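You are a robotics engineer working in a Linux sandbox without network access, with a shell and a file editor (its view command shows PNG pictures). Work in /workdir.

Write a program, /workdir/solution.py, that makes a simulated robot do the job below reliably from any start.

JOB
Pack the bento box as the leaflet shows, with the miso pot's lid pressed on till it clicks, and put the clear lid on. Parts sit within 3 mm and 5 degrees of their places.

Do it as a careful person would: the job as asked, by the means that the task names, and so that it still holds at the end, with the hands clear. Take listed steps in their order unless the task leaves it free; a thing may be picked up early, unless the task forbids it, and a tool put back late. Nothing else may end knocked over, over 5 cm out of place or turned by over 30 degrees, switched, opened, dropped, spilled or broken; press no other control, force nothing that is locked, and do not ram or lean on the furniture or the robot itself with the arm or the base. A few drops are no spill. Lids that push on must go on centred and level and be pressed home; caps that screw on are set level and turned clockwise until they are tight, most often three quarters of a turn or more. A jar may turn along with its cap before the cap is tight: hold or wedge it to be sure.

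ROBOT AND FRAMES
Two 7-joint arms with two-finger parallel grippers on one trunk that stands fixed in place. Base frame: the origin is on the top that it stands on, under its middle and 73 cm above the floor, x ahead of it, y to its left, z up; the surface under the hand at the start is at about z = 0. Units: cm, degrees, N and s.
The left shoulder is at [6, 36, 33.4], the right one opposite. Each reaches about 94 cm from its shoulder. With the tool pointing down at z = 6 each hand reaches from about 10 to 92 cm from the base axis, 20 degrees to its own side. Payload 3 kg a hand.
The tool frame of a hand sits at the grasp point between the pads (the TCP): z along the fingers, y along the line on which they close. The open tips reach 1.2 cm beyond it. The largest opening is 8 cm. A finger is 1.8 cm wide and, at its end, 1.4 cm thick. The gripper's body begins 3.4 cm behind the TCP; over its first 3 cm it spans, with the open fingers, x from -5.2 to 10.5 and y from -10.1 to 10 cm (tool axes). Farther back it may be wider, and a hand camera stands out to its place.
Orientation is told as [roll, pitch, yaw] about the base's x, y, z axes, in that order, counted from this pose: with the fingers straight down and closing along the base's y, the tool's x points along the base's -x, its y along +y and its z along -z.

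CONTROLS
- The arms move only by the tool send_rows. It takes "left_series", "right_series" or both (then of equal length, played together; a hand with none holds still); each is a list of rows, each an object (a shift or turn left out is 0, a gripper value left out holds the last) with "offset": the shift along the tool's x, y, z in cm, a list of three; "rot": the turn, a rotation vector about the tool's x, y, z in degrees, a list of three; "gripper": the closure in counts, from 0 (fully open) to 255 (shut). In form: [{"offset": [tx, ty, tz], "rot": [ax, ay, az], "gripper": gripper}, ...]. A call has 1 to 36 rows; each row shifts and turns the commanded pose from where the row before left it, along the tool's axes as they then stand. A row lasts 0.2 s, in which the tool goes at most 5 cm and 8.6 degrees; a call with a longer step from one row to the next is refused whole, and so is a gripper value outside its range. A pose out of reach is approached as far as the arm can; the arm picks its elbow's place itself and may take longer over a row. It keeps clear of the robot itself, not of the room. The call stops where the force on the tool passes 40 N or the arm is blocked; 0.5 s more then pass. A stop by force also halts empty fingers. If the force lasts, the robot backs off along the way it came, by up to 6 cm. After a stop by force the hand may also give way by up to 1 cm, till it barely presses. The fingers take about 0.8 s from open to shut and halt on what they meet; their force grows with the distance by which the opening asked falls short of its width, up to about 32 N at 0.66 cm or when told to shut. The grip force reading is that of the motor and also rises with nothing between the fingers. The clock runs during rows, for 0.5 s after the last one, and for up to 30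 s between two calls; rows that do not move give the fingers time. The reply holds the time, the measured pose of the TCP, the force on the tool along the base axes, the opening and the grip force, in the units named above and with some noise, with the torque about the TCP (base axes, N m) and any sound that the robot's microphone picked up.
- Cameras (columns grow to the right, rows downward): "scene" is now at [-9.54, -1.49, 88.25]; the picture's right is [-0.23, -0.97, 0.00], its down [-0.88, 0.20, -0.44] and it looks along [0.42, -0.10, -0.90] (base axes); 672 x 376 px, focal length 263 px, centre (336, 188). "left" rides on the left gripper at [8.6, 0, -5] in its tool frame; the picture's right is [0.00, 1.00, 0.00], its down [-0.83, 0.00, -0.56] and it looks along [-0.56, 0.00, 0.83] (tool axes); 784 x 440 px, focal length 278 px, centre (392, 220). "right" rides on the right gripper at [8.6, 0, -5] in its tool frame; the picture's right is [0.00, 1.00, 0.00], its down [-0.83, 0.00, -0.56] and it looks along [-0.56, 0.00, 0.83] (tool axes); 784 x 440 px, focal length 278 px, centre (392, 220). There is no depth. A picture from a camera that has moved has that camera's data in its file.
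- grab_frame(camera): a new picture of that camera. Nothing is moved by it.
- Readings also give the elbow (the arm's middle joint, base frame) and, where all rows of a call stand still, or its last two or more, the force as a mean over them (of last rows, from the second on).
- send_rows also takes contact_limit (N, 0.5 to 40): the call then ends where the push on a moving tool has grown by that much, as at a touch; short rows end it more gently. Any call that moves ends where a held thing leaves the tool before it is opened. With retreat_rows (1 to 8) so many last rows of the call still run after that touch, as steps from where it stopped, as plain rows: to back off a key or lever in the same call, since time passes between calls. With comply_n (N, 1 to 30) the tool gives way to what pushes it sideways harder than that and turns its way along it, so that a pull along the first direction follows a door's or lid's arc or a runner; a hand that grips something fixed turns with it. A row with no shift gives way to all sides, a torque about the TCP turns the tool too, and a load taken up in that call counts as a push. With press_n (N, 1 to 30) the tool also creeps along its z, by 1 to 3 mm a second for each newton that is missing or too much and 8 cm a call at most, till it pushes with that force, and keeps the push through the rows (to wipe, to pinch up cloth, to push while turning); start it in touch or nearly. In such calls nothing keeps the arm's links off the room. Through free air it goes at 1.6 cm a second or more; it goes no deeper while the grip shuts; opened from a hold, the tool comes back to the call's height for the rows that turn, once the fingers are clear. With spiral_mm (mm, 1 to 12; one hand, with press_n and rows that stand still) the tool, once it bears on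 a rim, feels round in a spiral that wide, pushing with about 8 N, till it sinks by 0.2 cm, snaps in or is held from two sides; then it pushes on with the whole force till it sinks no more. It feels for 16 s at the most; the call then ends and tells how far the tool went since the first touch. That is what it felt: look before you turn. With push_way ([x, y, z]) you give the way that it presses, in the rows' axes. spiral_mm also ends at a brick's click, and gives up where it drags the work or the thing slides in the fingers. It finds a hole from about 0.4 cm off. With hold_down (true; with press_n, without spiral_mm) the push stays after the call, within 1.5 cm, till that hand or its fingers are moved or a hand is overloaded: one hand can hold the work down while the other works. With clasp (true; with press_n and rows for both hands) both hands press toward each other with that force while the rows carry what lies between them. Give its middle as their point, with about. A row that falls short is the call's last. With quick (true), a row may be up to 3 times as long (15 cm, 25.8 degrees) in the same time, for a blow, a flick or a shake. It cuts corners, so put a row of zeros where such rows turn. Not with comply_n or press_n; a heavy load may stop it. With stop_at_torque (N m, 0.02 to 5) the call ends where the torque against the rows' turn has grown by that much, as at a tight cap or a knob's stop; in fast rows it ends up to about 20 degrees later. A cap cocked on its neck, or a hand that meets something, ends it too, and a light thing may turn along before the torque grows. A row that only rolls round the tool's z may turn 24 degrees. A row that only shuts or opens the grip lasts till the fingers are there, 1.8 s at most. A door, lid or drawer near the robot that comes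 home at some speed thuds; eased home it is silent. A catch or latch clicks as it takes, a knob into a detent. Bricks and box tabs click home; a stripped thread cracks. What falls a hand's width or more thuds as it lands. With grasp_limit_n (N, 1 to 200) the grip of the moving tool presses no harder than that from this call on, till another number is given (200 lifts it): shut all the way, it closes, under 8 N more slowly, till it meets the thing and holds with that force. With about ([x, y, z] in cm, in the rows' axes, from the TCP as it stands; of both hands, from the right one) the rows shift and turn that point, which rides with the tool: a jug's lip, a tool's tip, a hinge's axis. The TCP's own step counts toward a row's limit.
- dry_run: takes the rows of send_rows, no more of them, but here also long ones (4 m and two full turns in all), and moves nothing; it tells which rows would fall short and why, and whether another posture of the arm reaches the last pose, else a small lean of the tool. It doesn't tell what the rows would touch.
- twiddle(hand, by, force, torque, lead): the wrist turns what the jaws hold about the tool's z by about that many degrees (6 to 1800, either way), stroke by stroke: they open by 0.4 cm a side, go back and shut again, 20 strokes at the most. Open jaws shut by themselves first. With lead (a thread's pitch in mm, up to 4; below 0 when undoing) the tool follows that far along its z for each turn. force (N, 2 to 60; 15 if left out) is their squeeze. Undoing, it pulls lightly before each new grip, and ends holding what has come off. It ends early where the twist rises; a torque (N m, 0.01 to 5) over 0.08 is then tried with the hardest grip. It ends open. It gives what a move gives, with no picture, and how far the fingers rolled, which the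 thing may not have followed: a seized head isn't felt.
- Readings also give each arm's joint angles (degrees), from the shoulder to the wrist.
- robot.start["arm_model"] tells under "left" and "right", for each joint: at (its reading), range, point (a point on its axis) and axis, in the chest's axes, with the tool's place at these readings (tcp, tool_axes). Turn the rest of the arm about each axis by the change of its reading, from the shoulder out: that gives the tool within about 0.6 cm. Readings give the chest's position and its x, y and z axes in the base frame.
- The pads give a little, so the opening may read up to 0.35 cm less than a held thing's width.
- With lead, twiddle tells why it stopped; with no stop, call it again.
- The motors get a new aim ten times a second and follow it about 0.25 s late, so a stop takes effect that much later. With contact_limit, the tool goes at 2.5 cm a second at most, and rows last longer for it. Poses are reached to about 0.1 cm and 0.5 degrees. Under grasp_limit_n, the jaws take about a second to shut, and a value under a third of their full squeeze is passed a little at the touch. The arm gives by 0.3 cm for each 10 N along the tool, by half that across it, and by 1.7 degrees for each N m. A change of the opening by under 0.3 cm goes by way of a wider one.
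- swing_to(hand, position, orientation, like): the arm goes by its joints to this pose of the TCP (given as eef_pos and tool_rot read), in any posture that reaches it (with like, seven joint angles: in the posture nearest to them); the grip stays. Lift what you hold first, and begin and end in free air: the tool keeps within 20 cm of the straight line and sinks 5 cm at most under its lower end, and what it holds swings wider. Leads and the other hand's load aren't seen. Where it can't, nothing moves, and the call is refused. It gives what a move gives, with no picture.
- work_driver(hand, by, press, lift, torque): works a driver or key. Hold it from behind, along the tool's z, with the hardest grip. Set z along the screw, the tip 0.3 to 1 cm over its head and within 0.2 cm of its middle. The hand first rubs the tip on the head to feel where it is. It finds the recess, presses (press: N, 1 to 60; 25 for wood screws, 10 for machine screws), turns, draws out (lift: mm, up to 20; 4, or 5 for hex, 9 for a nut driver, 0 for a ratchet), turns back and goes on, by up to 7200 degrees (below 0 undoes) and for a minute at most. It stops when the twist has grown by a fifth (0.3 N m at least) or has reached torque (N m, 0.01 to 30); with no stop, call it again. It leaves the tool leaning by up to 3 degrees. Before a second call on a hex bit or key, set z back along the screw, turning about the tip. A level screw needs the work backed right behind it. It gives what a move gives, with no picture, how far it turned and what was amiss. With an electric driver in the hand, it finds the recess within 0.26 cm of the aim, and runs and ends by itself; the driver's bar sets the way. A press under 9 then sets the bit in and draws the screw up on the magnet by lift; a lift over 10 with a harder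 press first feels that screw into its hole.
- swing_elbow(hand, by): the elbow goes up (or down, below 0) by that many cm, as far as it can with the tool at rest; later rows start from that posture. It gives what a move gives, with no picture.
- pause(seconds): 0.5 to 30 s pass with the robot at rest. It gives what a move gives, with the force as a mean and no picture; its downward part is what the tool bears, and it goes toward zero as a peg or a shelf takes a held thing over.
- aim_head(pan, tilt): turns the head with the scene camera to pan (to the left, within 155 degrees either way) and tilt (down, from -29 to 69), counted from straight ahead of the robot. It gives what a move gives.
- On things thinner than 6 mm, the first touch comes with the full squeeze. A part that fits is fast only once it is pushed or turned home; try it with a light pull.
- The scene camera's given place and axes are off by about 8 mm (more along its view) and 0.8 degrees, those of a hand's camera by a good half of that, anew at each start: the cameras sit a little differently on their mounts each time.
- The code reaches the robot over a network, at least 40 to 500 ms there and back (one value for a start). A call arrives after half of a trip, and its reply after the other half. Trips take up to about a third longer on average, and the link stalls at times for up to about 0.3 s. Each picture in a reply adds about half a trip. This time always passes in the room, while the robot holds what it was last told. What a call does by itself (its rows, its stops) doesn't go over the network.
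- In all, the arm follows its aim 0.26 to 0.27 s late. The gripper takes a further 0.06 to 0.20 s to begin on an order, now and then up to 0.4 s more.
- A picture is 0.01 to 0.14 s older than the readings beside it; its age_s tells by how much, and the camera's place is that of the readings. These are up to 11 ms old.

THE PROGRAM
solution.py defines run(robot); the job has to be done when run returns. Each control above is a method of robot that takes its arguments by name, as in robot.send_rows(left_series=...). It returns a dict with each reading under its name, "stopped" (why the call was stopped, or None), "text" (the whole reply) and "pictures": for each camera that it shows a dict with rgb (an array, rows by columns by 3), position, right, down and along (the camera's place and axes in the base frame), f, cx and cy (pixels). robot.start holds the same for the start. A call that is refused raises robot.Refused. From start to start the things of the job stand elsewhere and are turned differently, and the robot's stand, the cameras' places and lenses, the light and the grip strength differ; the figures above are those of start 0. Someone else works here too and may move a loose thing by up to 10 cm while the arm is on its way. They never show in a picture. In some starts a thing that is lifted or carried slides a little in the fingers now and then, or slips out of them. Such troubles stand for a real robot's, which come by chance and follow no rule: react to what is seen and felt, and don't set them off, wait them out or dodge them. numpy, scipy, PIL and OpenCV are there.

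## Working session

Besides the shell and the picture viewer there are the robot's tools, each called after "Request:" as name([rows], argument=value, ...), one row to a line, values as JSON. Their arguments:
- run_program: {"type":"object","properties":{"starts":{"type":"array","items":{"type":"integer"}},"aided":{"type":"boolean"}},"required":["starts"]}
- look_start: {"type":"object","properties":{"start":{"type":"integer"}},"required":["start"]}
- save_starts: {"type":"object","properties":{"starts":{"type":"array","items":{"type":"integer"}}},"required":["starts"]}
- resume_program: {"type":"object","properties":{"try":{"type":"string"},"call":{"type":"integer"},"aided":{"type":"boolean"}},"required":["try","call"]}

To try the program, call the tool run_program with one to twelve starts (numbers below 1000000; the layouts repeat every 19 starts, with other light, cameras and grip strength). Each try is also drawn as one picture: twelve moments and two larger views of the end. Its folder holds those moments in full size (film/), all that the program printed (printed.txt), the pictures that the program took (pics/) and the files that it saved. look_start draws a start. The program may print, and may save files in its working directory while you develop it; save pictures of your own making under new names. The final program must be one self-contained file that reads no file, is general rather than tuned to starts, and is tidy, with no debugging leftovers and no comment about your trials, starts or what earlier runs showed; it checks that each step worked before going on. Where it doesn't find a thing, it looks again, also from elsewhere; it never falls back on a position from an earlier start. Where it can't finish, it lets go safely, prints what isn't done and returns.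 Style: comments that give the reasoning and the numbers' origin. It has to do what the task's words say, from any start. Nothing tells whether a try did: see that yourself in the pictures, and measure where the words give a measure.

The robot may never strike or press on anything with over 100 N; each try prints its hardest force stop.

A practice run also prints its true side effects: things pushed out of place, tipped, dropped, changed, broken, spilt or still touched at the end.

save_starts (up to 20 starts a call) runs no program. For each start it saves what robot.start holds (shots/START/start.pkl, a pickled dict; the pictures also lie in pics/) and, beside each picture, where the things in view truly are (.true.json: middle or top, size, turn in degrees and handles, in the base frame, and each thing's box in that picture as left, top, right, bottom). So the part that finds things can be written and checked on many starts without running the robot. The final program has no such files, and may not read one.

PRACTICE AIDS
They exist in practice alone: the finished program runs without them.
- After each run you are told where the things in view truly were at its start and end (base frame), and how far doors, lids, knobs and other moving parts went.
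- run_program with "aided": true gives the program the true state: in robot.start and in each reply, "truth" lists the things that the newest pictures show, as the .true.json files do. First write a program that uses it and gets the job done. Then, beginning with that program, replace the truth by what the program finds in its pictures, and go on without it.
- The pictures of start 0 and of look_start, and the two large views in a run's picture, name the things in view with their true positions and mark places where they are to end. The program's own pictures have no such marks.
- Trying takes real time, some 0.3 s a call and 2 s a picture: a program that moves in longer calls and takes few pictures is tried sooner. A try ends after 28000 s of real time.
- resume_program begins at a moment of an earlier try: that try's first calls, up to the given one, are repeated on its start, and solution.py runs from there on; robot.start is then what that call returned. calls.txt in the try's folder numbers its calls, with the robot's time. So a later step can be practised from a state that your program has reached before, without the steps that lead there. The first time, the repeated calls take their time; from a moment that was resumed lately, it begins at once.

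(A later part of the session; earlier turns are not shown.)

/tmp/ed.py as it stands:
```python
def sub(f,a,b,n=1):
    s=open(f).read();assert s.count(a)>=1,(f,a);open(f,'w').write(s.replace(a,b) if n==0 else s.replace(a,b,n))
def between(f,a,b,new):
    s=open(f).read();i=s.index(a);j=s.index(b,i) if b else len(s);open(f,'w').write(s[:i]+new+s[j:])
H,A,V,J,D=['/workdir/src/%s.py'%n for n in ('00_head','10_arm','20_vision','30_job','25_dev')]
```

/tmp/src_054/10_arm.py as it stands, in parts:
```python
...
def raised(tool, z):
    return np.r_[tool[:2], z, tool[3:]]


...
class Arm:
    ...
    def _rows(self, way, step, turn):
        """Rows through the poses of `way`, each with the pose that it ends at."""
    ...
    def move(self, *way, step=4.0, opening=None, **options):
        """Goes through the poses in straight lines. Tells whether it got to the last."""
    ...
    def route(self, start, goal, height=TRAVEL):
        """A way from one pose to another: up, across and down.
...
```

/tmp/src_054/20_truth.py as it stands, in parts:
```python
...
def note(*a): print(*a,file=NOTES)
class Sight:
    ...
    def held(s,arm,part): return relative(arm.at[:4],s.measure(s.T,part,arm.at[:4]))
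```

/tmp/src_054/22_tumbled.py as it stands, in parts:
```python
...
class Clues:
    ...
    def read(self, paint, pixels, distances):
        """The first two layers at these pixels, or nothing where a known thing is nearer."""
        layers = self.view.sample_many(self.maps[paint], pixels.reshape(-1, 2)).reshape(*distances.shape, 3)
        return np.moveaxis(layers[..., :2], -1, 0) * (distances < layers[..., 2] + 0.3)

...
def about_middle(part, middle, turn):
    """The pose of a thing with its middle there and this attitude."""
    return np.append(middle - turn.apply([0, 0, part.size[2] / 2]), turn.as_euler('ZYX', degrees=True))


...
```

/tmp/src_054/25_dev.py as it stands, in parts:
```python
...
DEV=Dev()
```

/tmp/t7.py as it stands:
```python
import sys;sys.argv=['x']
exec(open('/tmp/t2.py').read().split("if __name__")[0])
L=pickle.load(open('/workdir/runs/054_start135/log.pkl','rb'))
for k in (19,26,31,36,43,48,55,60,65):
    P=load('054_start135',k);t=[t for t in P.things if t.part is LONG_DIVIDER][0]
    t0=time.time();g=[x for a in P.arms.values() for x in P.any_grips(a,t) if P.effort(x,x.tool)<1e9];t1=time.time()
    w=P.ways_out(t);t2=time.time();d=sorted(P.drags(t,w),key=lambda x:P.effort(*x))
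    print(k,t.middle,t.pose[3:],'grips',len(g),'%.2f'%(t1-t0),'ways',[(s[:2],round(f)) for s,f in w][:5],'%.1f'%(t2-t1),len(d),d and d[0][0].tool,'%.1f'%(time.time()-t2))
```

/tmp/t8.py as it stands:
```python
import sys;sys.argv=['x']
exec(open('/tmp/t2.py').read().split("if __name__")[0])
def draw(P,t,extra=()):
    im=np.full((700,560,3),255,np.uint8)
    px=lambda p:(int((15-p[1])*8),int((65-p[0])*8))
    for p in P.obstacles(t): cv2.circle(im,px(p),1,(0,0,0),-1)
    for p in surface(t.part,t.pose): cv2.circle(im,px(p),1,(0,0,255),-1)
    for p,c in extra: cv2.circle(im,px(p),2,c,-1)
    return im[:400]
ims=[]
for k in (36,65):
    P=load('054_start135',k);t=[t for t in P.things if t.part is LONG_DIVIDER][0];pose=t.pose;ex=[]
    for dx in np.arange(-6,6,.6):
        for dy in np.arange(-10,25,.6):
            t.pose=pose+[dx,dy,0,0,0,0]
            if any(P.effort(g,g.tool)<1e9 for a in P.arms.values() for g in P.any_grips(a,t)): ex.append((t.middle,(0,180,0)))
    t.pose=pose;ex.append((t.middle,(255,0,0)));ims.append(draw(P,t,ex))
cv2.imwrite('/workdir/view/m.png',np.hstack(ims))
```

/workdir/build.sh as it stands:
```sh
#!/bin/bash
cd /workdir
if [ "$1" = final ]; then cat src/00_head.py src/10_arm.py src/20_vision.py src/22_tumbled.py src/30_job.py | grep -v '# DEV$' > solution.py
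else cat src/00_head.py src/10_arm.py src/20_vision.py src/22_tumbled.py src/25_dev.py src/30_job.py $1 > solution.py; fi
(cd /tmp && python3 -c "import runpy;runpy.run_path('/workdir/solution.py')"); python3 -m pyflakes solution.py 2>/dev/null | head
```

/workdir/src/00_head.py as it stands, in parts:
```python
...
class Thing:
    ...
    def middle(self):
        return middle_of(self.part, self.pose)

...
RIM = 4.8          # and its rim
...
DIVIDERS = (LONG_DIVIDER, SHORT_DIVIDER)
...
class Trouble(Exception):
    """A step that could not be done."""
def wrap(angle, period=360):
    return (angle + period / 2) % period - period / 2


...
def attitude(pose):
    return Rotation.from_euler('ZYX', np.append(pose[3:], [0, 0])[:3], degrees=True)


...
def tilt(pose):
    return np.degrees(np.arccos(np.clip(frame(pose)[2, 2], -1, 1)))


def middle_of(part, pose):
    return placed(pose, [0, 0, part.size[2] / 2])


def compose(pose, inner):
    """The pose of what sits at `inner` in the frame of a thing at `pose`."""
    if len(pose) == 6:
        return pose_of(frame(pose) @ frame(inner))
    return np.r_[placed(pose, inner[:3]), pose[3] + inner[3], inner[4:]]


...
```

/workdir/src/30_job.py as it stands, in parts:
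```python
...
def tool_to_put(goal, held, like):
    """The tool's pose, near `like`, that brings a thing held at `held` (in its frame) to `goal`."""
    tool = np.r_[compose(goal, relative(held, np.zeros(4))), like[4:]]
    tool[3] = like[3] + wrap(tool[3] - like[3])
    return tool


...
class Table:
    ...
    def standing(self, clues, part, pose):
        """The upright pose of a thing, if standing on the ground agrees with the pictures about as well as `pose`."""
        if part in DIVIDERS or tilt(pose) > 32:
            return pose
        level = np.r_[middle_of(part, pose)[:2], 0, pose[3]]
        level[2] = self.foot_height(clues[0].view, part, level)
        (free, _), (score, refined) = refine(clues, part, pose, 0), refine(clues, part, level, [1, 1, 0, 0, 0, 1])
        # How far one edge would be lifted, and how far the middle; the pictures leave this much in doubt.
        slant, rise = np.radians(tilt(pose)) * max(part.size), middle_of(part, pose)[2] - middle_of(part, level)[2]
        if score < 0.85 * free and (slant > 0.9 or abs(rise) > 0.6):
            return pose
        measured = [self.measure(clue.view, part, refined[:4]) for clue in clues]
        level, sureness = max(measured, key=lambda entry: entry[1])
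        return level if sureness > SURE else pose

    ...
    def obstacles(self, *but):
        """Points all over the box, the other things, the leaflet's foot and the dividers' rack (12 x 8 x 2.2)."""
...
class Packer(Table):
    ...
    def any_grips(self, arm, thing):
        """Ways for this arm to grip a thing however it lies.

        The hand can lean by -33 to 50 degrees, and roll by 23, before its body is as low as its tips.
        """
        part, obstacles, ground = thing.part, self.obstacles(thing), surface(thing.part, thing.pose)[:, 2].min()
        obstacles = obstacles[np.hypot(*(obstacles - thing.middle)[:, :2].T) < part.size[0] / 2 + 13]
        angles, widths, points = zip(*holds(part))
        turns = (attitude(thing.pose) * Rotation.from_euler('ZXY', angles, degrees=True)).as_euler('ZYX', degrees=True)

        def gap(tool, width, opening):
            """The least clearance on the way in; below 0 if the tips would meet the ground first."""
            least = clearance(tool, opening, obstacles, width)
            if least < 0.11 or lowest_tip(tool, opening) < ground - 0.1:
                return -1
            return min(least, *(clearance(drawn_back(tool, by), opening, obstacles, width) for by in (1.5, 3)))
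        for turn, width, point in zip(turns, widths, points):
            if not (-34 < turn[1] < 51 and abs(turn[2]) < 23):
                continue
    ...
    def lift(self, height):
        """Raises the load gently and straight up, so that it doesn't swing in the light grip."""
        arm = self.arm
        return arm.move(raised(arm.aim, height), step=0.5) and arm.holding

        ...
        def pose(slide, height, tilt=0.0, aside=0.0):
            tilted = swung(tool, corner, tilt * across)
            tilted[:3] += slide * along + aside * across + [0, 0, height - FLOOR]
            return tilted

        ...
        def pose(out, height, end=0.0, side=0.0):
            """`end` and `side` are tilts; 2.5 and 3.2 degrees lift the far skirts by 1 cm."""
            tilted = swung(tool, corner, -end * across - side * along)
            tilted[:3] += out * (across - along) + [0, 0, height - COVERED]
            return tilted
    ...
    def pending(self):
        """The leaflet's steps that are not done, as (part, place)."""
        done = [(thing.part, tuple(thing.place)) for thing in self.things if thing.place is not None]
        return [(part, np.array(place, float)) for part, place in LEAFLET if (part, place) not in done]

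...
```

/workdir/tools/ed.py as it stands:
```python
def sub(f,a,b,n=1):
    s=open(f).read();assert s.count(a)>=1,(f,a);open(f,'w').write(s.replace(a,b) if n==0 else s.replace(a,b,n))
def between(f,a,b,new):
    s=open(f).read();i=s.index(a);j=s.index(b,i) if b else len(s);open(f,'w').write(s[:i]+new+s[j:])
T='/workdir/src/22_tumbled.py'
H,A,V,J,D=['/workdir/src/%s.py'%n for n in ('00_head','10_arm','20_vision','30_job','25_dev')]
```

```bash
cd /workdir; cat > /tmp/e3.py <<'EOF'
exec(open('/workdir/tools/ed.py').read())
sub(J, """< part.size[0] / 2 + 13]
""", """< part.size[0] / 2 + 13]
        if part in DIVIDERS and thing.middle[2] < 0.5:
            # It lies flat on the table. With the hand's body resting on the box's rim, the tips still get 2 mm of it.
            obstacles[:, 2] -= 0.45
""", 1)
EOF
python3 /tmp/e3.py; ./build.sh; python3 /tmp/t7.py; cat > tools/exp_div.py <<'EOF'


class Dropper(Packer):
    def carry(self, part, held, place, put):
        arm, rng = self.arm, self.rng
        first = part not in self.done
        self.done.add(part)
        if not first or part not in DIVIDERS: return super().carry(part, held, place, put)
        height = RIM + 1.3 - held[2]
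        self.lift(height)
        tool = tool_to_put(compose(self.box, place), held, put)
        rows = arm._rows(arm.route(arm.aim, raised(tool, height), height), 1.5, 6.5)
        k = int(len(rows) * rng.uniform(0.05, 0.95)) + 1
        poses = [p.copy() for _, p in rows[:k + 3]]
        if k > 1: arm.move(*poses[:k - 1], step=1.6)
        arm.holding = False
        note('   INJECT', part.name, arm.at)
        arm.move(*(poses[k - 1:] or [arm.aim]), step=1.6, opening=min(arm.opening + 1.0, 8))
        return None

    def advance(self):
        if self.pending()[0][0] not in DIVIDERS: raise Trouble('dividers are in')
        super().advance()


def run(robot):
    seed = int(abs(sum(robot.start['right_wrist_force']) * 1000 + robot.start['left_eef_pos'][0] * 100 + robot.start['right_eef_pos'][1]*100))
    robot = DEV.wrap(robot)
    packer = Dropper(robot); packer.rng = np.random.default_rng(seed); packer.done = set()
    for stage in (packer.pack, packer.withdraw):
        try:
            stage()
        except Exception as trouble:
            note(traceback.format_exc())
            print('Stopped:', trouble)
EOF
./build.sh tools/exp_div.py
```

```text
19 [ 44.46 -23.57   1.06] [-117.62   -3.02   77.87] grips 0 0.02 ways [(array([1.95, 2.53]), 61), (array([1.95, 2.53]), 70), (array([1.95, 2.53]), 102), (array([1.48, 2.84]), 99), (array([0.97, 3.05]), 103)] 0.5 732 [ 42.61 -27.11   3.09  92.69   0.     0.  ] 0.6
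26 [ 44.46 -23.57   1.06] [-117.62   -3.02   77.87] grips 0 0.02 ways [(array([1.48, 2.84]), 84), (array([0.97, 3.05]), 85), (array([1.48, 2.84]), 102), (array([0.97, 3.05]), 109), (array([0.42, 3.17]), 106)] 2.2 914 [ 42.61 -27.11   3.09  92.56   0.     0.  ] 0.8
31 [ 45.   -22.5    0.81] [ 59.09   3.2  -86.71] grips 0 0.02 ways [(array([-2.42,  2.1 ]), 69), (array([-2.75,  1.64]), 64), (array([-2.99,  1.14]), 76), (array([-3.14,  0.61]), 69), (array([-3.2 ,  0.05]), 64)] 1.3 842 [ 45.   -22.5    2.37  92.57   0.     0.  ] 0.8
36 [ 45.29 -20.51   0.71] [  59.89   -0.   -110.84] grips 0 0.03 ways [] 1.4 0 [] 0.0
43 [ 45.39 -19.95   0.18] [ 59.53  -0.02 -86.36] grips 0 0.02 ways [(array([1.62, 2.76]), 74), (array([1.12, 3.  ]), 63), (array([0.58, 3.15]), 62), (array([0.03, 3.2 ]), 63)] 0.5 428 [ 43.36 -23.39   1.7   92.53   0.     0.  ] 0.5
48 [ 45.55 -18.86   0.18] [ 59.49  -0.11 -88.1 ] grips 2 0.02 ways [(array([0.61, 1.03]), 26), (array([0.42, 1.12]), 31), (array([0.22, 1.18]), 19), (array([0.01, 1.2 ]), 15), (array([-0.2 ,  1.18]), 17)] 0.1 1394 [ 43.52 -22.3    1.64  92.57   0.     0.  ] 1.5
55 [ 45.69 -17.82   0.18] [-120.44    0.02   87.3 ] grips 0 0.02 ways [(array([ 0.59, -1.04]), 33), (array([ 0.76, -0.93]), 23), (array([ 0.91, -0.78]), 34), (array([ 1.03, -0.61]), 23), (array([ 1.12, -0.42]), 24)] 0.2 1698 [ 43.66 -21.27   1.67  92.66   0.     0.  ] 1.9
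60 [ 45.88 -16.74   0.16] [ 59.44   0.1  -87.28] grips 2 0.05 ways [(array([0.61, 1.03]), 33), (array([0.42, 1.12]), 29), (array([0.22, 1.18]), 15), (array([0.01, 1.2 ]), 14), (array([-0.2 ,  1.18]), 24)] 0.2 2496 [ 43.84 -20.18   1.66  92.57   0.     0.  ] 3.0
65 [ 46.12 -15.01   0.12] [-120.51   -0.1    88.5 ] grips 4 0.03 ways [(array([-0.61, -1.03]), 17), (array([-0.42, -1.12]), 15), (array([-0.22, -1.18]), 23), (array([-0.01, -1.2 ]), 34), (array([ 0.2 , -1.18]), 20)] 0.2 2370 [ 44.08 -18.45   1.58  92.73   0.     0.  ] 2.7
```

```bash
cd /workdir; cat > /tmp/e4.py <<'EOF'
exec(open('/workdir/tools/ed.py').read())
sub(J, """        \"\"\"The upright pose of a thing, if standing on the ground agrees with the pictures about as well as `pose`.\"\"\"
        if part in DIVIDERS or tilt(pose) > 32:
""", """        \"\"\"The upright pose of a thing, if standing on the ground agrees with the pictures about as well as `pose`.\"\"\"
        middle = middle_of(part, pose)
        if part in DIVIDERS and middle[2] < 0.4:
            # Nothing is thin enough to lie under it, so it is flat on the table.
            flat = attitude([*middle, pose[3], 0, np.copysign(90, pose[5])])
            return about_middle(part, np.append(middle[:2], part.size[1] / 2), flat)
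        if part in DIVIDERS or tilt(pose) > 32:
""", 1)
sub(J, "        level = np.r_[middle_of(part, pose)[:2], 0, pose[3]]\n", "        level = np.r_[middle[:2], 0, pose[3]]\n", 1)
sub(J, "middle_of(part, pose)[2] - middle_of(part, level)[2]", "middle[2] - middle_of(part, level)[2]", 1)
EOF
python3 /tmp/e4.py; ./build.sh tools/exp_div.py; sed -i 's/^    t0=time.time();g=/    t.pose=P.standing(None,t.part,t.pose);t0=time.time();g=/' /tmp/t7.py; python3 /tmp/t7.py | cut -c1-200; sed -i 's/for k in (36,65):/for k in (43,65):/; s/;pose=t.pose;ex/;pose=P.standing(None,t.part,t.pose);ex/' /tmp/t8.py; python3 /tmp/t8.py
```

```text
19 [ 44.46 -23.57   1.06] [-117.62   -3.02   77.87] grips 0 0.02 ways [(array([1.95, 2.53]), 61), (array([1.95, 2.53]), 70), (array([1.95, 2.53]), 102), (array([1.48, 2.84]), 99), (array([0.97, 3.05])
26 [ 44.46 -23.57   1.06] [-117.62   -3.02   77.87] grips 0 0.02 ways [(array([1.48, 2.84]), 84), (array([0.97, 3.05]), 85), (array([1.48, 2.84]), 102), (array([0.97, 3.05]), 109), (array([0.42, 3.17]
31 [ 45.   -22.5    0.81] [ 59.09   3.2  -86.71] grips 0 0.02 ways [(array([-2.42,  2.1 ]), 69), (array([-2.75,  1.64]), 64), (array([-2.99,  1.14]), 76), (array([-3.14,  0.61]), 69), (array([-3.2 ,  
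36 [ 45.29 -20.51   0.71] [  59.89   -0.   -110.84] grips 0 0.02 ways [] 1.4 0 [] 0.0
43 [ 45.39 -19.95   0.2 ] [ 59.53   0.   -90.  ] grips 0 0.02 ways [(array([0.61, 1.03]), 32), (array([0.42, 1.12]), 21), (array([0.22, 1.18]), 20), (array([0.01, 1.2 ]), 21), (array([-0.2 ,  1.18]), 
48 [ 45.55 -18.86   0.2 ] [ 59.49   0.   -90.  ] grips 2 0.02 ways [(array([0.61, 1.03]), 30), (array([0.42, 1.12]), 15), (array([0.22, 1.18]), 18), (array([0.01, 1.2 ]), 26), (array([-0.2 ,  1.18]), 
55 [ 45.69 -17.82   0.2 ] [-120.44    0.     90.  ] grips 4 0.02 ways [(array([-0.61, -1.03]), 33), (array([-0.42, -1.12]), 29), (array([-0.22, -1.18]), 33), (array([-0.01, -1.2 ]), 31), (array([ 0.2 
60 [ 45.88 -16.74   0.2 ] [ 59.44   0.   -90.  ] grips 4 0.02 ways [(array([0.61, 1.03]), 27), (array([0.42, 1.12]), 21), (array([0.22, 1.18]), 26), (array([0.01, 1.2 ]), 17), (array([-0.2 ,  1.18]), 
65 [ 46.12 -15.01   0.2 ] [-120.51    0.     90.  ] grips 6 0.03 ways [(array([-0.61, -1.03]), 26), (array([-0.42, -1.12]), 25), (array([-0.22, -1.18]), 16), (array([-0.01, -1.2 ]), 25), (array([ 0.2 
```

View /workdir/view/m.png

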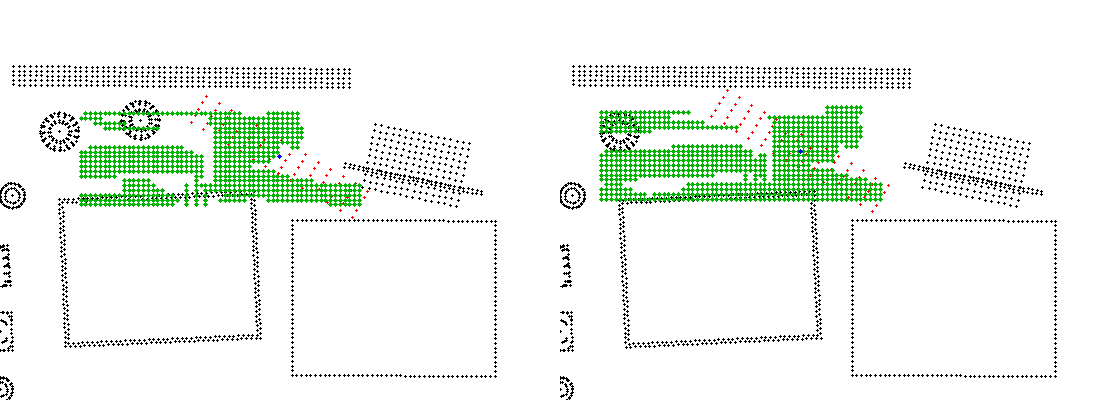

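Request:
run_program(starts=[135,100,101,102,103,104,105,106,107,108,109,110], aided=true)

```text
start 135: the program ran to its end; ended at 590 s after 302 calls; force stops 0; side effects: none; picture: runs/055_start135/film.png
truly, at the start (base frame, cm): bento box middle [31.4, -4.9, 2.4], turned -87.0 degrees; long divider middle [46.1, -37.3, 2.9], turned -102.0 degrees; short divider middle [42.6, -36.6, 2.9], turned -102.0 degrees; rice roll middle [31.3, 28.4, 2.3], turned -88.0 degrees; rice roll middle [31.5, 21.9, 2.3], turned -88.0 degrees; rice roll middle [31.7, 15.4, 2.3], turned -88.0 degrees; omelette slice middle [23.3, 21.7, 2.0], turned -88.0 degrees; omelette slice middle [23.5, 15.2, 2.0], turned -88.0 degrees; sushi roll middle [16.0, 21.4, 2.1], turned -88.0 degrees; sushi roll middle [16.2, 14.9, 2.1], turned -88.0 degrees; cherry tomato middle [15.8, 28.1, 2.1], turned -88.0 degrees; meatball middle [23.1, 28.4, 2.2], turned -88.0 degrees; green side cup middle [48.5, 7.6, 1.0], turned -66.0 degrees; orange side cup middle [49.9, -2.5, 1.0], turned -88.0 degrees; miso pot middle [45.9, -8.7, 1.3], turned -104.0 degrees; bento lid middle [27.7, -34.2, 1.7], turned -90.0 degrees
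truly, at the end (base frame, cm): bento box middle [31.3, -5.1, 2.4], turned -88.0 degrees; long divider middle [31.3, -5.1, 2.4], turned 92.0 degrees; short divider middle [31.2, -5.1, 2.4], turned 2.0 degrees; rice roll middle [31.3, 28.4, 2.3], turned -88.0 degrees; rice roll middle [31.5, 21.9, 2.3], turned -88.0 degrees; rice roll middle [31.7, 15.4, 2.3], turned -88.0 degrees; omelette slice middle [23.3, 21.7, 2.0], turned -88.0 degrees; omelette slice middle [23.5, 15.2, 2.0], turned -88.0 degrees; sushi roll middle [16.0, 21.4, 2.1], turned -88.0 degrees; sushi roll middle [16.2, 14.9, 2.1], turned -88.0 degrees; cherry tomato middle [15.8, 28.1, 2.1], turned -88.0 degrees; meatball middle [23.1, 28.4, 2.2], turned -88.0 degrees; green side cup middle [48.5, 7.6, 1.0], turned -66.0 degrees; orange side cup middle [49.9, -2.5, 1.0], turned -88.0 degrees; miso pot middle [43.5, 10.5, 1.3], turned -101.0 degrees; bento lid middle [27.7, -34.2, 1.7], turned -90.0 degrees
Stopped: dividers are in

start 100: the program ran to its end; ended at 351 s after 188 calls; force stops 0; side effects: none; picture: runs/055_start100/film.png
truly, at the start (base frame, cm): bento box middle [26.1, -3.8, 2.4], turned -98.0 degrees; long divider middle [51.3, -34.8, 2.9], turned -81.0 degrees; short divider middle [47.7, -35.4, 2.9], turned -81.0 degrees; rice roll middle [33.4, 32.9, 2.3], turned -83.0 degrees; rice roll middle [34.1, 26.5, 2.3], turned -83.0 degrees; rice roll middle [34.9, 20.0, 2.3], turned -83.0 degrees; omelette slice middle [26.0, 25.5, 2.0], turned -83.0 degrees; omelette slice middle [26.8, 19.0, 2.0], turned -83.0 degrees; sushi roll middle [18.7, 24.6, 2.1], turned -83.0 degrees; sushi roll middle [19.5, 18.1, 2.1], turned -83.0 degrees; cherry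 tomato middle [17.9, 31.3, 2.1], turned -83.0 degrees; meatball middle [25.2, 32.1, 2.2], turned -83.0 degrees; green side cup middle [43.9, 8.4, 1.0], turned -115.0 degrees; orange side cup middle [41.9, -1.2, 1.0], turned -98.0 degrees; miso pot middle [43.3, -7.1, 1.3], turned -82.0 degrees; bento lid middle [26.5, -35.1, 1.7], turned -78.0 degrees
truly, at the end (base frame, cm): bento box middle [26.0, -3.6, 2.4], turned -98.0 degrees; long divider middle [26.0, -3.6, 2.4], turned -98.0 degrees; short divider middle [26.0, -3.6, 2.4], turned 172.0 degrees; rice roll middle [33.4, 32.9, 2.3], turned -83.0 degrees; rice roll middle [34.1, 26.5, 2.3], turned -83.0 degrees; rice roll middle [34.9, 20.0, 2.3], turned -83.0 degrees; omelette slice middle [26.0, 25.5, 2.0], turned -83.0 degrees; omelette slice middle [26.8, 19.0, 2.0], turned -83.0 degrees; sushi roll middle [18.7, 24.6, 2.1], turned -83.0 degrees; sushi roll middle [19.5, 18.1, 2.1], turned -83.0 degrees; cherry tomato middle [17.9, 31.3, 2.1], turned -83.0 degrees; meatball middle [25.2, 32.1, 2.2], turned -83.0 degrees; green side cup middle [43.9, 8.4, 1.0], turned -115.0 degrees; orange side cup middle [41.9, -1.2, 1.0], turned -98.0 degrees; miso pot middle [43.3, -7.1, 1.3], turned -82.0 degrees; bento lid middle [26.5, -35.1, 1.7], turned -78.0 degrees
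Stopped: dividers are in

start 101: the program ran to its end; ended at 428 s after 219 calls; force stops 0; side effects: none; picture: runs/055_start101/film.png
truly, at the start (base frame, cm): bento box middle [30.4, -2.0, 2.4], turned -86.0 degrees; long divider middle [54.0, -33.3, 2.9], turned -121.0 degrees; short divider middle [50.9, -31.5, 2.9], turned -121.0 degrees; rice roll middle [38.4, 34.1, 2.3], turned -76.0 degrees; rice roll middle [40.0, 27.8, 2.3], turned -76.0 degrees; rice roll middle [41.6, 21.5, 2.3], turned -76.0 degrees; omelette slice middle [32.1, 25.8, 2.0], turned -76.0 degrees; omelette slice middle [33.7, 19.5, 2.0], turned -76.0 degrees; sushi roll middle [25.0, 24.0, 2.1], turned -76.0 degrees; sushi roll middle [26.6, 17.7, 2.1], turned -76.0 degrees; cherry tomato middle [23.3, 30.4, 2.1], turned -76.0 degrees; meatball middle [30.4, 32.3, 2.2], turned -76.0 degrees; green side cup middle [45.3, 8.2, 1.0], turned -96.0 degrees; orange side cup middle [46.7, -2.8, 1.0], turned -92.0 degrees; miso pot middle [46.9, -8.8, 1.3], turned -77.0 degrees; bento lid middle [27.1, -31.8, 1.7], turned -111.0 degrees
truly, at the end (base frame, cm): bento box middle [30.6, -2.2, 2.4], turned -86.0 degrees; long divider middle [30.6, -2.2, 2.4], turned -86.0 degrees; short divider middle [30.6, -2.2, 2.4], turned -176.0 degrees; rice roll middle [38.4, 34.1, 2.3], turned -76.0 degrees; rice roll middle [40.0, 27.8, 2.3], turned -76.0 degrees; rice roll middle [41.6, 21.5, 2.3], turned -76.0 degrees; omelette slice middle [32.1, 25.8, 2.0], turned -76.0 degrees; omelette slice middle [33.7, 19.5, 2.0], turned -76.0 degrees; sushi roll middle [25.0, 24.0, 2.1], turned -76.0 degrees; sushi roll middle [26.6, 17.7, 2.1], turned -76.0 degrees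; cherry tomato middle [23.3, 30.4, 2.1], turned -76.0 degrees; meatball middle [30.4, 32.3, 2.2], turned -76.0 degrees; green side cup middle [45.3, 8.2, 1.0], turned -96.0 degrees; orange side cup middle [46.7, -2.8, 1.0], turned -92.0 degrees; miso pot middle [46.9, -8.8, 1.3], turned -77.0 degrees; bento lid middle [27.1, -31.8, 1.7], turned -111.0 degrees
Stopped: dividers are in

start 102: the program ran to its end; ended at 356 s after 203 calls; force stops 0; side effects: none; picture: runs/055_start102/film.png
truly, at the start (base frame, cm): bento box middle [29.1, -3.8, 2.4], turned -94.0 degrees; long divider middle [43.0, -36.2, 2.9], turned -60.0 degrees; short divider middle [39.8, -38.0, 2.9], turned -60.0 degrees; rice roll middle [43.1, 32.9, 2.3], turned -76.0 degrees; rice roll middle [44.6, 26.5, 2.3], turned -76.0 degrees; rice roll middle [46.1, 20.2, 2.3], turned -76.0 degrees; omelette slice middle [36.6, 24.6, 2.0], turned -76.0 degrees; omelette slice middle [38.2, 18.3, 2.0], turned -76.0 degrees; sushi roll middle [29.6, 22.9, 2.1], turned -76.0 degrees; sushi roll middle [31.1, 16.6, 2.1], turned -76.0 degrees; cherry tomato middle [28.0, 29.4, 2.1], turned -76.0 degrees; meatball middle [35.1, 31.1, 2.2], turned -76.0 degrees; green side cup middle [44.1, 6.0, 1.0], turned -101.0 degrees; orange side cup middle [50.1, -7.4, 1.0], turned -90.0 degrees; miso pot middle [42.4, -7.2, 1.3], turned -103.0 degrees; bento lid middle [23.1, -33.0, 1.7], turned -90.0 degrees
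truly, at the end (base frame, cm): bento box middle [29.0, -3.6, 2.4], turned -94.0 degrees; long divider middle [29.0, -3.6, 2.4], turned -94.0 degrees; short divider middle [29.1, -3.6, 2.4], turned 176.0 degrees; rice roll middle [43.1, 32.9, 2.3], turned -76.0 degrees; rice roll middle [44.6, 26.5, 2.3], turned -76.0 degrees; rice roll middle [46.1, 20.2, 2.3], turned -76.0 degrees; omelette slice middle [36.6, 24.6, 2.0], turned -76.0 degrees; omelette slice middle [38.2, 18.3, 2.0], turned -76.0 degrees; sushi roll middle [29.6, 22.9, 2.1], turned -76.0 degrees; sushi roll middle [31.1, 16.6, 2.1], turned -76.0 degrees; cherry tomato middle [28.0, 29.4, 2.1], turned -76.0 degrees; meatball middle [35.1, 31.1, 2.2], turned -76.0 degrees; green side cup middle [44.1, 6.0, 1.0], turned -101.0 degrees; orange side cup middle [50.1, -7.4, 1.0], turned -90.0 degrees; miso pot middle [42.4, -7.2, 1.3], turned -103.0 degrees; bento lid middle [23.1, -33.0, 1.7], turned -90.0 degrees
Stopped: dividers are in

start 103: the program ran to its end; ended at 418 s after 226 calls; force stops 0; side effects: none; picture: runs/055_start103/film.png
truly, at the start (base frame, cm): bento box middle [27.6, -3.3, 2.4], turned -88.0 degrees; long divider middle [50.1, -37.2, 2.9], turned -87.0 degrees; short divider middle [46.5, -37.4, 2.9], turned -87.0 degrees; rice roll middle [38.2, 29.8, 2.3], turned -99.0 degrees; rice roll middle [37.2, 23.4, 2.3], turned -99.0 degrees; rice roll middle [36.2, 17.0, 2.3], turned -99.0 degrees; omelette slice middle [29.1, 24.7, 2.0], turned -99.0 degrees; omelette slice middle [28.1, 18.3, 2.0], turned -99.0 degrees; sushi roll middle [21.9, 25.8, 2.1], turned -99.0 degrees; sushi roll middle [20.8, 19.4, 2.1], turned -99.0 degrees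; cherry tomato middle [22.9, 32.4, 2.1], turned -99.0 degrees; meatball middle [30.1, 31.3, 2.2], turned -99.0 degrees; green side cup middle [42.8, 7.2, 1.0], turned -77.0 degrees; orange side cup middle [42.9, -1.3, 1.0], turned -112.0 degrees; miso pot middle [48.7, -10.6, 1.3], turned -73.0 degrees; bento lid middle [30.0, -35.8, 1.7], turned -99.0 degrees
truly, at the end (base frame, cm): bento box middle [27.9, -3.5, 2.4], turned -88.0 degrees; long divider middle [27.9, -3.4, 2.4], turned 92.0 degrees; short divider middle [27.9, -3.4, 2.4], turned -178.0 degrees; rice roll middle [38.2, 29.8, 2.3], turned -99.0 degrees; rice roll middle [37.2, 23.4, 2.3], turned -99.0 degrees; rice roll middle [36.2, 17.0, 2.3], turned -99.0 degrees; omelette slice middle [29.1, 24.7, 2.0], turned -99.0 degrees; omelette slice middle [28.1, 18.3, 2.0], turned -99.0 degrees; sushi roll middle [21.9, 25.8, 2.1], turned -99.0 degrees; sushi roll middle [20.8, 19.4, 2.1], turned -99.0 degrees; cherry tomato middle [22.9, 32.4, 2.1], turned -99.0 degrees; meatball middle [30.1, 31.3, 2.2], turned -99.0 degrees; green side cup middle [42.8, 7.2, 1.0], turned -77.0 degrees; orange side cup middle [42.9, -1.3, 1.0], turned -112.0 degrees; miso pot middle [48.7, -10.6, 1.3], turned -73.0 degrees; bento lid middle [30.0, -35.8, 1.7], turned -99.0 degrees
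Stopped: dividers are in

start 104: the program ran to its end; ended at 365 s after 201 calls; force stops 0; side effects: none; picture: runs/055_start104/film.png
truly, at the start (base frame, cm): bento box middle [29.4, -3.2, 2.4], turned -100.0 degrees; long divider middle [47.9, -37.8, 2.9], turned -64.0 degrees; short divider middle [44.7, -39.4, 2.9], turned -64.0 degrees; rice roll middle [41.3, 33.1, 2.3], turned -89.0 degrees; rice roll middle [41.4, 26.6, 2.3], turned -89.0 degrees; rice roll middle [41.5, 20.1, 2.3], turned -89.0 degrees; omelette slice middle [33.2, 26.5, 2.0], turned -89.0 degrees; omelette slice middle [33.3, 20.0, 2.0], turned -89.0 degrees; sushi roll middle [25.9, 26.4, 2.1], turned -89.0 degrees; sushi roll middle [26.0, 19.9, 2.1], turned -89.0 degrees; cherry tomato middle [25.8, 33.1, 2.1], turned -89.0 degrees; meatball middle [33.1, 33.2, 2.2], turned -89.0 degrees; green side cup middle [47.0, 7.6, 1.0], turned -98.0 degrees; orange side cup middle [49.1, -1.9, 1.0], turned -93.0 degrees; miso pot middle [47.6, -7.8, 1.3], turned -94.0 degrees; bento lid middle [24.2, -33.9, 1.7], turned -93.0 degrees
truly, at the end (base frame, cm): bento box middle [29.2, -3.2, 2.4], turned -100.0 degrees; long divider middle [29.2, -3.2, 2.4], turned 80.0 degrees; short divider middle [29.2, -3.2, 2.4], turned 170.0 degrees; rice roll middle [41.3, 33.1, 2.3], turned -89.0 degrees; rice roll middle [41.4, 26.6, 2.3], turned -89.0 degrees; rice roll middle [41.5, 20.1, 2.3], turned -89.0 degrees; omelette slice middle [33.2, 26.5, 2.0], turned -89.0 degrees; omelette slice middle [33.3, 20.0, 2.0], turned -89.0 degrees; sushi roll middle [25.9, 26.4, 2.1], turned -89.0 degrees; sushi roll middle [26.0, 19.9, 2.1], turned -89.0 degrees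; cherry tomato middle [25.8, 33.1, 2.1], turned -89.0 degrees; meatball middle [33.1, 33.2, 2.2], turned -89.0 degrees; green side cup middle [47.0, 7.6, 1.0], turned -98.0 degrees; orange side cup middle [49.1, -1.9, 1.0], turned -93.0 degrees; miso pot middle [47.6, -7.8, 1.3], turned -94.0 degrees; bento lid middle [24.2, -33.9, 1.7], turned -93.0 degrees
Stopped: dividers are in

start 105: the program ran to its end; ended at 528 s after 232 calls; force stops 0; side effects: none; picture: runs/055_start105/film.png
truly, at the start (base frame, cm): bento box middle [29.0, 5.7, 2.4], turned -82.0 degrees; long divider middle [45.5, -22.7, 2.9], turned -84.0 degrees; short divider middle [41.9, -23.0, 2.9], turned -84.0 degrees; rice roll middle [35.6, 42.2, 2.3], turned -84.0 degrees; rice roll middle [36.3, 35.8, 2.3], turned -84.0 degrees; rice roll middle [36.9, 29.3, 2.3], turned -84.0 degrees; omelette slice middle [28.1, 34.9, 2.0], turned -84.0 degrees; omelette slice middle [28.8, 28.5, 2.0], turned -84.0 degrees; sushi roll middle [20.8, 34.2, 2.1], turned -84.0 degrees; sushi roll middle [21.5, 27.7, 2.1], turned -84.0 degrees; meatball middle [27.4, 41.6, 2.2], turned -84.0 degrees; green side cup middle [46.4, 19.3, 1.0], turned -107.0 degrees; orange side cup middle [46.2, 10.0, 1.0], turned -85.0 degrees; miso pot middle [44.3, 2.8, 1.3], turned -92.0 degrees; bento lid middle [23.2, -26.7, 1.7], turned -96.0 degrees; pot lid middle [46.8, -3.1, 0.6], turned 120.0 degrees
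truly, at the end (base frame, cm): bento box middle [29.0, 5.7, 2.4], turned -82.0 degrees; long divider middle [30.9, 3.4, 4.8], turned -84.0 degrees; short divider middle [42.1, -24.3, 2.9], turned -84.0 degrees; rice roll middle [35.6, 42.2, 2.3], turned -84.0 degrees; rice roll middle [36.3, 35.8, 2.3], turned -84.0 degrees; rice roll middle [36.9, 29.3, 2.3], turned -84.0 degrees; omelette slice middle [28.1, 34.9, 2.0], turned -84.0 degrees; omelette slice middle [28.8, 28.5, 2.0], turned -84.0 degrees; sushi roll middle [20.8, 34.2, 2.1], turned -84.0 degrees; sushi roll middle [21.5, 27.7, 2.1], turned -84.0 degrees; meatball middle [27.4, 41.6, 2.2], turned -84.0 degrees; green side cup middle [46.4, 19.3, 1.0], turned -107.0 degrees; orange side cup middle [46.2, 10.0, 1.0], turned -85.0 degrees; miso pot middle [44.3, 2.8, 1.3], turned -92.0 degrees; bento lid middle [23.2, -26.7, 1.7], turned -96.0 degrees; pot lid middle [46.8, -3.1, 0.6], turned 120.0 degrees
Stopped: not found: short divider

start 106: the program ran to its end; ended at 888 s after 388 calls; force stops 0; side effects: none; picture: runs/055_start106/film.png
truly, at the start (base frame, cm): bento box middle [27.2, -4.5, 2.4], turned -98.0 degrees; long divider middle [48.3, -36.3, 2.9], turned -97.0 degrees; short divider middle [44.8, -35.9, 2.9], turned -97.0 degrees; rice roll middle [35.8, 29.8, 2.3], turned -93.0 degrees; rice roll middle [35.4, 23.3, 2.3], turned -93.0 degrees; rice roll middle [35.1, 16.8, 2.3], turned -93.0 degrees; omelette slice middle [27.2, 23.7, 2.0], turned -93.0 degrees; omelette slice middle [26.9, 17.2, 2.0], turned -93.0 degrees; sushi roll middle [19.9, 24.1, 2.1], turned -93.0 degrees; sushi roll middle [19.6, 17.6, 2.1], turned -93.0 degrees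; cherry tomato middle [20.3, 30.8, 2.1], turned -93.0 degrees; meatball middle [27.6, 30.4, 2.2], turned -93.0 degrees; green side cup middle [49.6, 5.3, 1.0], turned -102.0 degrees; orange side cup middle [42.9, -1.8, 1.0], turned -83.0 degrees; miso pot middle [44.7, -9.5, 1.3], turned -59.0 degrees; bento lid middle [27.2, -37.6, 1.7], turned -90.0 degrees
truly, at the end (base frame, cm): bento box middle [27.2, -4.6, 2.4], turned -98.0 degrees; long divider middle [35.9, -13.2, 1.9], turned -100.0 degrees; short divider middle [26.8, -7.6, 2.4], turned -98.0 degrees; rice roll middle [35.8, 29.8, 2.3], turned -93.0 degrees; rice roll middle [35.4, 23.3, 2.3], turned -93.0 degrees; rice roll middle [35.1, 16.8, 2.3], turned -93.0 degrees; omelette slice middle [27.2, 23.7, 2.0], turned -93.0 degrees; omelette slice middle [26.9, 17.2, 2.0], turned -93.0 degrees; sushi roll middle [19.9, 24.1, 2.1], turned -93.0 degrees; sushi roll middle [19.6, 17.6, 2.1], turned -93.0 degrees; cherry tomato middle [20.3, 30.8, 2.1], turned -93.0 degrees; meatball middle [27.6, 30.4, 2.2], turned -93.0 degrees; green side cup middle [49.6, 5.3, 1.0], turned -102.0 degrees; orange side cup middle [42.9, -1.8, 1.0], turned -83.0 degrees; miso pot middle [44.7, -9.5, 1.3], turned -59.0 degrees; bento lid middle [27.2, -37.6, 1.7], turned -90.0 degrees
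Stopped: operands could not be broadcast together with shapes (4,) (6,)

start 107: the program ran to its end; ended at 425 s after 242 calls; force stops 0; side effects: none; picture: runs/055_start107/film.png
truly, at the start (base frame, cm): bento box middle [30.2, -4.9, 2.4], turned -86.0 degrees; long divider middle [50.0, -37.1, 2.9], turned -87.0 degrees; short divider middle [46.4, -37.3, 2.9], turned -87.0 degrees; rice roll middle [32.1, 27.5, 2.3], turned -94.0 degrees; rice roll middle [31.7, 21.0, 2.3], turned -94.0 degrees; rice roll middle [31.3, 14.5, 2.3], turned -94.0 degrees; omelette slice middle [23.5, 21.5, 2.0], turned -94.0 degrees; omelette slice middle [23.1, 15.0, 2.0], turned -94.0 degrees; sushi roll middle [16.3, 22.0, 2.1], turned -94.0 degrees; sushi roll middle [15.9, 15.5, 2.1], turned -94.0 degrees; cherry tomato middle [16.7, 28.7, 2.1], turned -94.0 degrees; meatball middle [24.0, 28.2, 2.2], turned -94.0 degrees; green side cup middle [41.8, 12.9, 1.0], turned -118.0 degrees; orange side cup middle [45.2, -0.5, 1.0], turned -76.0 degrees; miso pot middle [44.1, -9.8, 1.3], turned -66.0 degrees; bento lid middle [28.5, -36.5, 1.7], turned -73.0 degrees
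truly, at the end (base frame, cm): bento box middle [30.2, -5.4, 2.4], turned -86.0 degrees; long divider middle [30.2, -5.4, 2.4], turned 94.0 degrees; short divider middle [30.2, -5.4, 2.4], turned -176.0 degrees; rice roll middle [32.1, 27.5, 2.3], turned -94.0 degrees; rice roll middle [31.7, 21.0, 2.3], turned -94.0 degrees; rice roll middle [31.3, 14.5, 2.3], turned -94.0 degrees; omelette slice middle [23.5, 21.5, 2.0], turned -94.0 degrees; omelette slice middle [23.1, 15.0, 2.0], turned -94.0 degrees; sushi roll middle [16.3, 22.0, 2.1], turned -94.0 degrees; sushi roll middle [15.9, 15.5, 2.1], turned -94.0 degrees; cherry tomato middle [16.7, 28.7, 2.1], turned -94.0 degrees; meatball middle [24.0, 28.2, 2.2], turned -94.0 degrees; green side cup middle [41.8, 12.9, 1.0], turned -118.0 degrees; orange side cup middle [45.2, -0.5, 1.0], turned -76.0 degrees; miso pot middle [44.1, -9.8, 1.3], turned -66.0 degrees; bento lid middle [28.5, -36.5, 1.7], turned -73.0 degrees
Stopped: dividers are in

start 108: the program ran to its end; ended at 631 s after 274 calls; force stops 0; side effects: none; picture: runs/055_start108/film.png
truly, at the start (base frame, cm): bento box middle [25.7, -4.0, 2.4], turned -82.0 degrees; long divider middle [49.1, -33.5, 2.9], turned -90.0 degrees; short divider middle [45.5, -33.5, 2.9], turned -90.0 degrees; rice roll middle [34.1, 32.0, 2.3], turned -99.0 degrees; rice roll middle [33.1, 25.5, 2.3], turned -99.0 degrees; rice roll middle [32.0, 19.1, 2.3], turned -99.0 degrees; omelette slice middle [25.0, 26.8, 2.0], turned -99.0 degrees; omelette slice middle [23.9, 20.4, 2.0], turned -99.0 degrees; sushi roll middle [17.8, 28.0, 2.1], turned -99.0 degrees; sushi roll middle [16.7, 21.5, 2.1], turned -99.0 degrees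; cherry tomato middle [18.8, 34.6, 2.1], turned -99.0 degrees; meatball middle [26.0, 33.4, 2.2], turned -99.0 degrees; green side cup middle [46.0, 11.9, 1.0], turned -84.0 degrees; orange side cup middle [48.6, -0.6, 1.0], turned -90.0 degrees; miso pot middle [41.9, -7.7, 1.3], turned -74.0 degrees; bento lid middle [27.1, -35.5, 1.7], turned -120.0 degrees
truly, at the end (base frame, cm): bento box middle [25.5, -4.1, 2.4], turned -82.0 degrees; long divider middle [25.6, -4.1, 2.4], turned 98.0 degrees; short divider middle [25.6, -4.1, 2.4], turned -172.0 degrees; rice roll middle [34.1, 32.0, 2.3], turned -99.0 degrees; rice roll middle [33.1, 25.5, 2.3], turned -99.0 degrees; rice roll middle [32.0, 19.1, 2.3], turned -99.0 degrees; omelette slice middle [25.0, 26.8, 2.0], turned -99.0 degrees; omelette slice middle [23.9, 20.4, 2.0], turned -99.0 degrees; sushi roll middle [17.8, 28.0, 2.1], turned -99.0 degrees; sushi roll middle [16.7, 21.5, 2.1], turned -99.0 degrees; cherry tomato middle [18.8, 34.6, 2.1], turned -99.0 degrees; meatball middle [26.0, 33.4, 2.2], turned -99.0 degrees; green side cup middle [46.0, 11.9, 1.0], turned -84.0 degrees; orange side cup middle [48.6, -0.6, 1.0], turned -90.0 degrees; miso pot middle [41.9, -7.7, 1.3], turned -74.0 degrees; bento lid middle [27.1, -35.5, 1.7], turned -120.0 degrees
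Stopped: dividers are in

start 109: the program ran to its end; ended at 404 s after 189 calls; force stops 0; side effects: none; picture: runs/055_start109/film.png
truly, at the start (base frame, cm): bento box middle [25.6, -3.5, 2.4], turned -83.0 degrees; long divider middle [48.9, -34.9, 2.9], turned -91.0 degrees; short divider middle [45.3, -34.8, 2.9], turned -91.0 degrees; rice roll middle [35.3, 32.6, 2.3], turned -95.0 degrees; rice roll middle [34.7, 26.1, 2.3], turned -95.0 degrees; rice roll middle [34.2, 19.6, 2.3], turned -95.0 degrees; omelette slice middle [26.6, 26.8, 2.0], turned -95.0 degrees; omelette slice middle [26.0, 20.4, 2.0], turned -95.0 degrees; sushi roll middle [19.3, 27.5, 2.1], turned -95.0 degrees; sushi roll middle [18.7, 21.0, 2.1], turned -95.0 degrees; cherry tomato middle [19.9, 34.1, 2.1], turned -95.0 degrees; meatball middle [27.2, 33.5, 2.2], turned -95.0 degrees; green side cup middle [47.2, 7.0, 1.0], turned -108.0 degrees; orange side cup middle [45.4, -3.5, 1.0], turned -57.0 degrees; miso pot middle [40.6, -10.4, 1.3], turned -101.0 degrees; bento lid middle [26.8, -37.4, 1.7], turned -115.0 degrees
truly, at the end (base frame, cm): bento box middle [25.4, -3.2, 2.4], turned -83.0 degrees; long divider middle [25.4, -3.2, 2.4], turned -83.0 degrees; short divider middle [25.5, -3.2, 2.4], turned 7.0 degrees; rice roll middle [35.3, 32.6, 2.3], turned -95.0 degrees; rice roll middle [34.7, 26.1, 2.3], turned -95.0 degrees; rice roll middle [34.2, 19.6, 2.3], turned -95.0 degrees; omelette slice middle [26.6, 26.8, 2.0], turned -95.0 degrees; omelette slice middle [26.0, 20.4, 2.0], turned -95.0 degrees; sushi roll middle [19.3, 27.5, 2.1], turned -95.0 degrees; sushi roll middle [18.7, 21.0, 2.1], turned -95.0 degrees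; cherry tomato middle [19.9, 34.1, 2.1], turned -95.0 degrees; meatball middle [27.2, 33.5, 2.2], turned -95.0 degrees; green side cup middle [47.2, 7.0, 1.0], turned -108.0 degrees; orange side cup middle [45.4, -3.5, 1.0], turned -57.0 degrees; miso pot middle [40.6, -10.4, 1.3], turned -101.0 degrees; bento lid middle [26.8, -37.4, 1.7], turned -115.0 degrees
Stopped: dividers are in

start 110: the program did not end by itself; ended at 321 s after 187 calls; force stops 0; side effects: none; picture: runs/055_start110/film.png
truly, at the start (base frame, cm): bento box middle [31.4, -0.4, 2.4], turned -92.0 degrees; long divider middle [49.6, -38.5, 2.9], turned -84.0 degrees; short divider middle [46.0, -38.8, 2.9], turned -84.0 degrees; rice roll middle [42.3, 32.0, 2.3], turned -89.0 degrees; rice roll middle [42.4, 25.5, 2.3], turned -89.0 degrees; rice roll middle [42.5, 19.0, 2.3], turned -89.0 degrees; omelette slice middle [34.2, 25.4, 2.0], turned -89.0 degrees; omelette slice middle [34.3, 18.9, 2.0], turned -89.0 degrees; sushi roll middle [26.9, 25.3, 2.1], turned -89.0 degrees; sushi roll middle [27.0, 18.8, 2.1], turned -89.0 degrees; cherry tomato middle [26.8, 32.0, 2.1], turned -89.0 degrees; meatball middle [34.1, 32.1, 2.2], turned -89.0 degrees; green side cup middle [47.6, 7.7, 1.0], turned -76.0 degrees; orange side cup middle [47.3, -2.2, 1.0], turned -61.0 degrees; miso pot middle [48.0, -10.7, 1.3], turned -86.0 degrees; bento lid middle [30.0, -37.1, 1.7], turned -88.0 degrees
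truly, at the end (base frame, cm): bento box middle [31.5, -0.6, 2.4], turned -92.0 degrees; long divider middle [31.5, -0.6, 2.4], turned 88.0 degrees; short divider middle [31.1, -4.8, 4.5], turned -23.0 degrees; rice roll middle [42.3, 32.0, 2.3], turned -89.0 degrees; rice roll middle [42.4, 25.5, 2.3], turned -89.0 degrees; rice roll middle [42.5, 19.0, 2.3], turned -89.0 degrees; omelette slice middle [34.2, 25.4, 2.0], turned -89.0 degrees; omelette slice middle [34.3, 18.9, 2.0], turned -89.0 degrees; sushi roll middle [26.9, 25.3, 2.1], turned -89.0 degrees; sushi roll middle [27.0, 18.8, 2.1], turned -89.0 degrees; cherry tomato middle [26.8, 32.0, 2.1], turned -89.0 degrees; meatball middle [34.1, 32.1, 2.2], turned -89.0 degrees; green side cup middle [47.6, 7.7, 1.0], turned -76.0 degrees; orange side cup middle [47.3, -2.2, 1.0], turned -61.0 degrees; miso pot middle [48.0, -10.7, 1.3], turned -86.0 degrees; bento lid middle [30.0, -37.1, 1.7], turned -88.0 degrees
```

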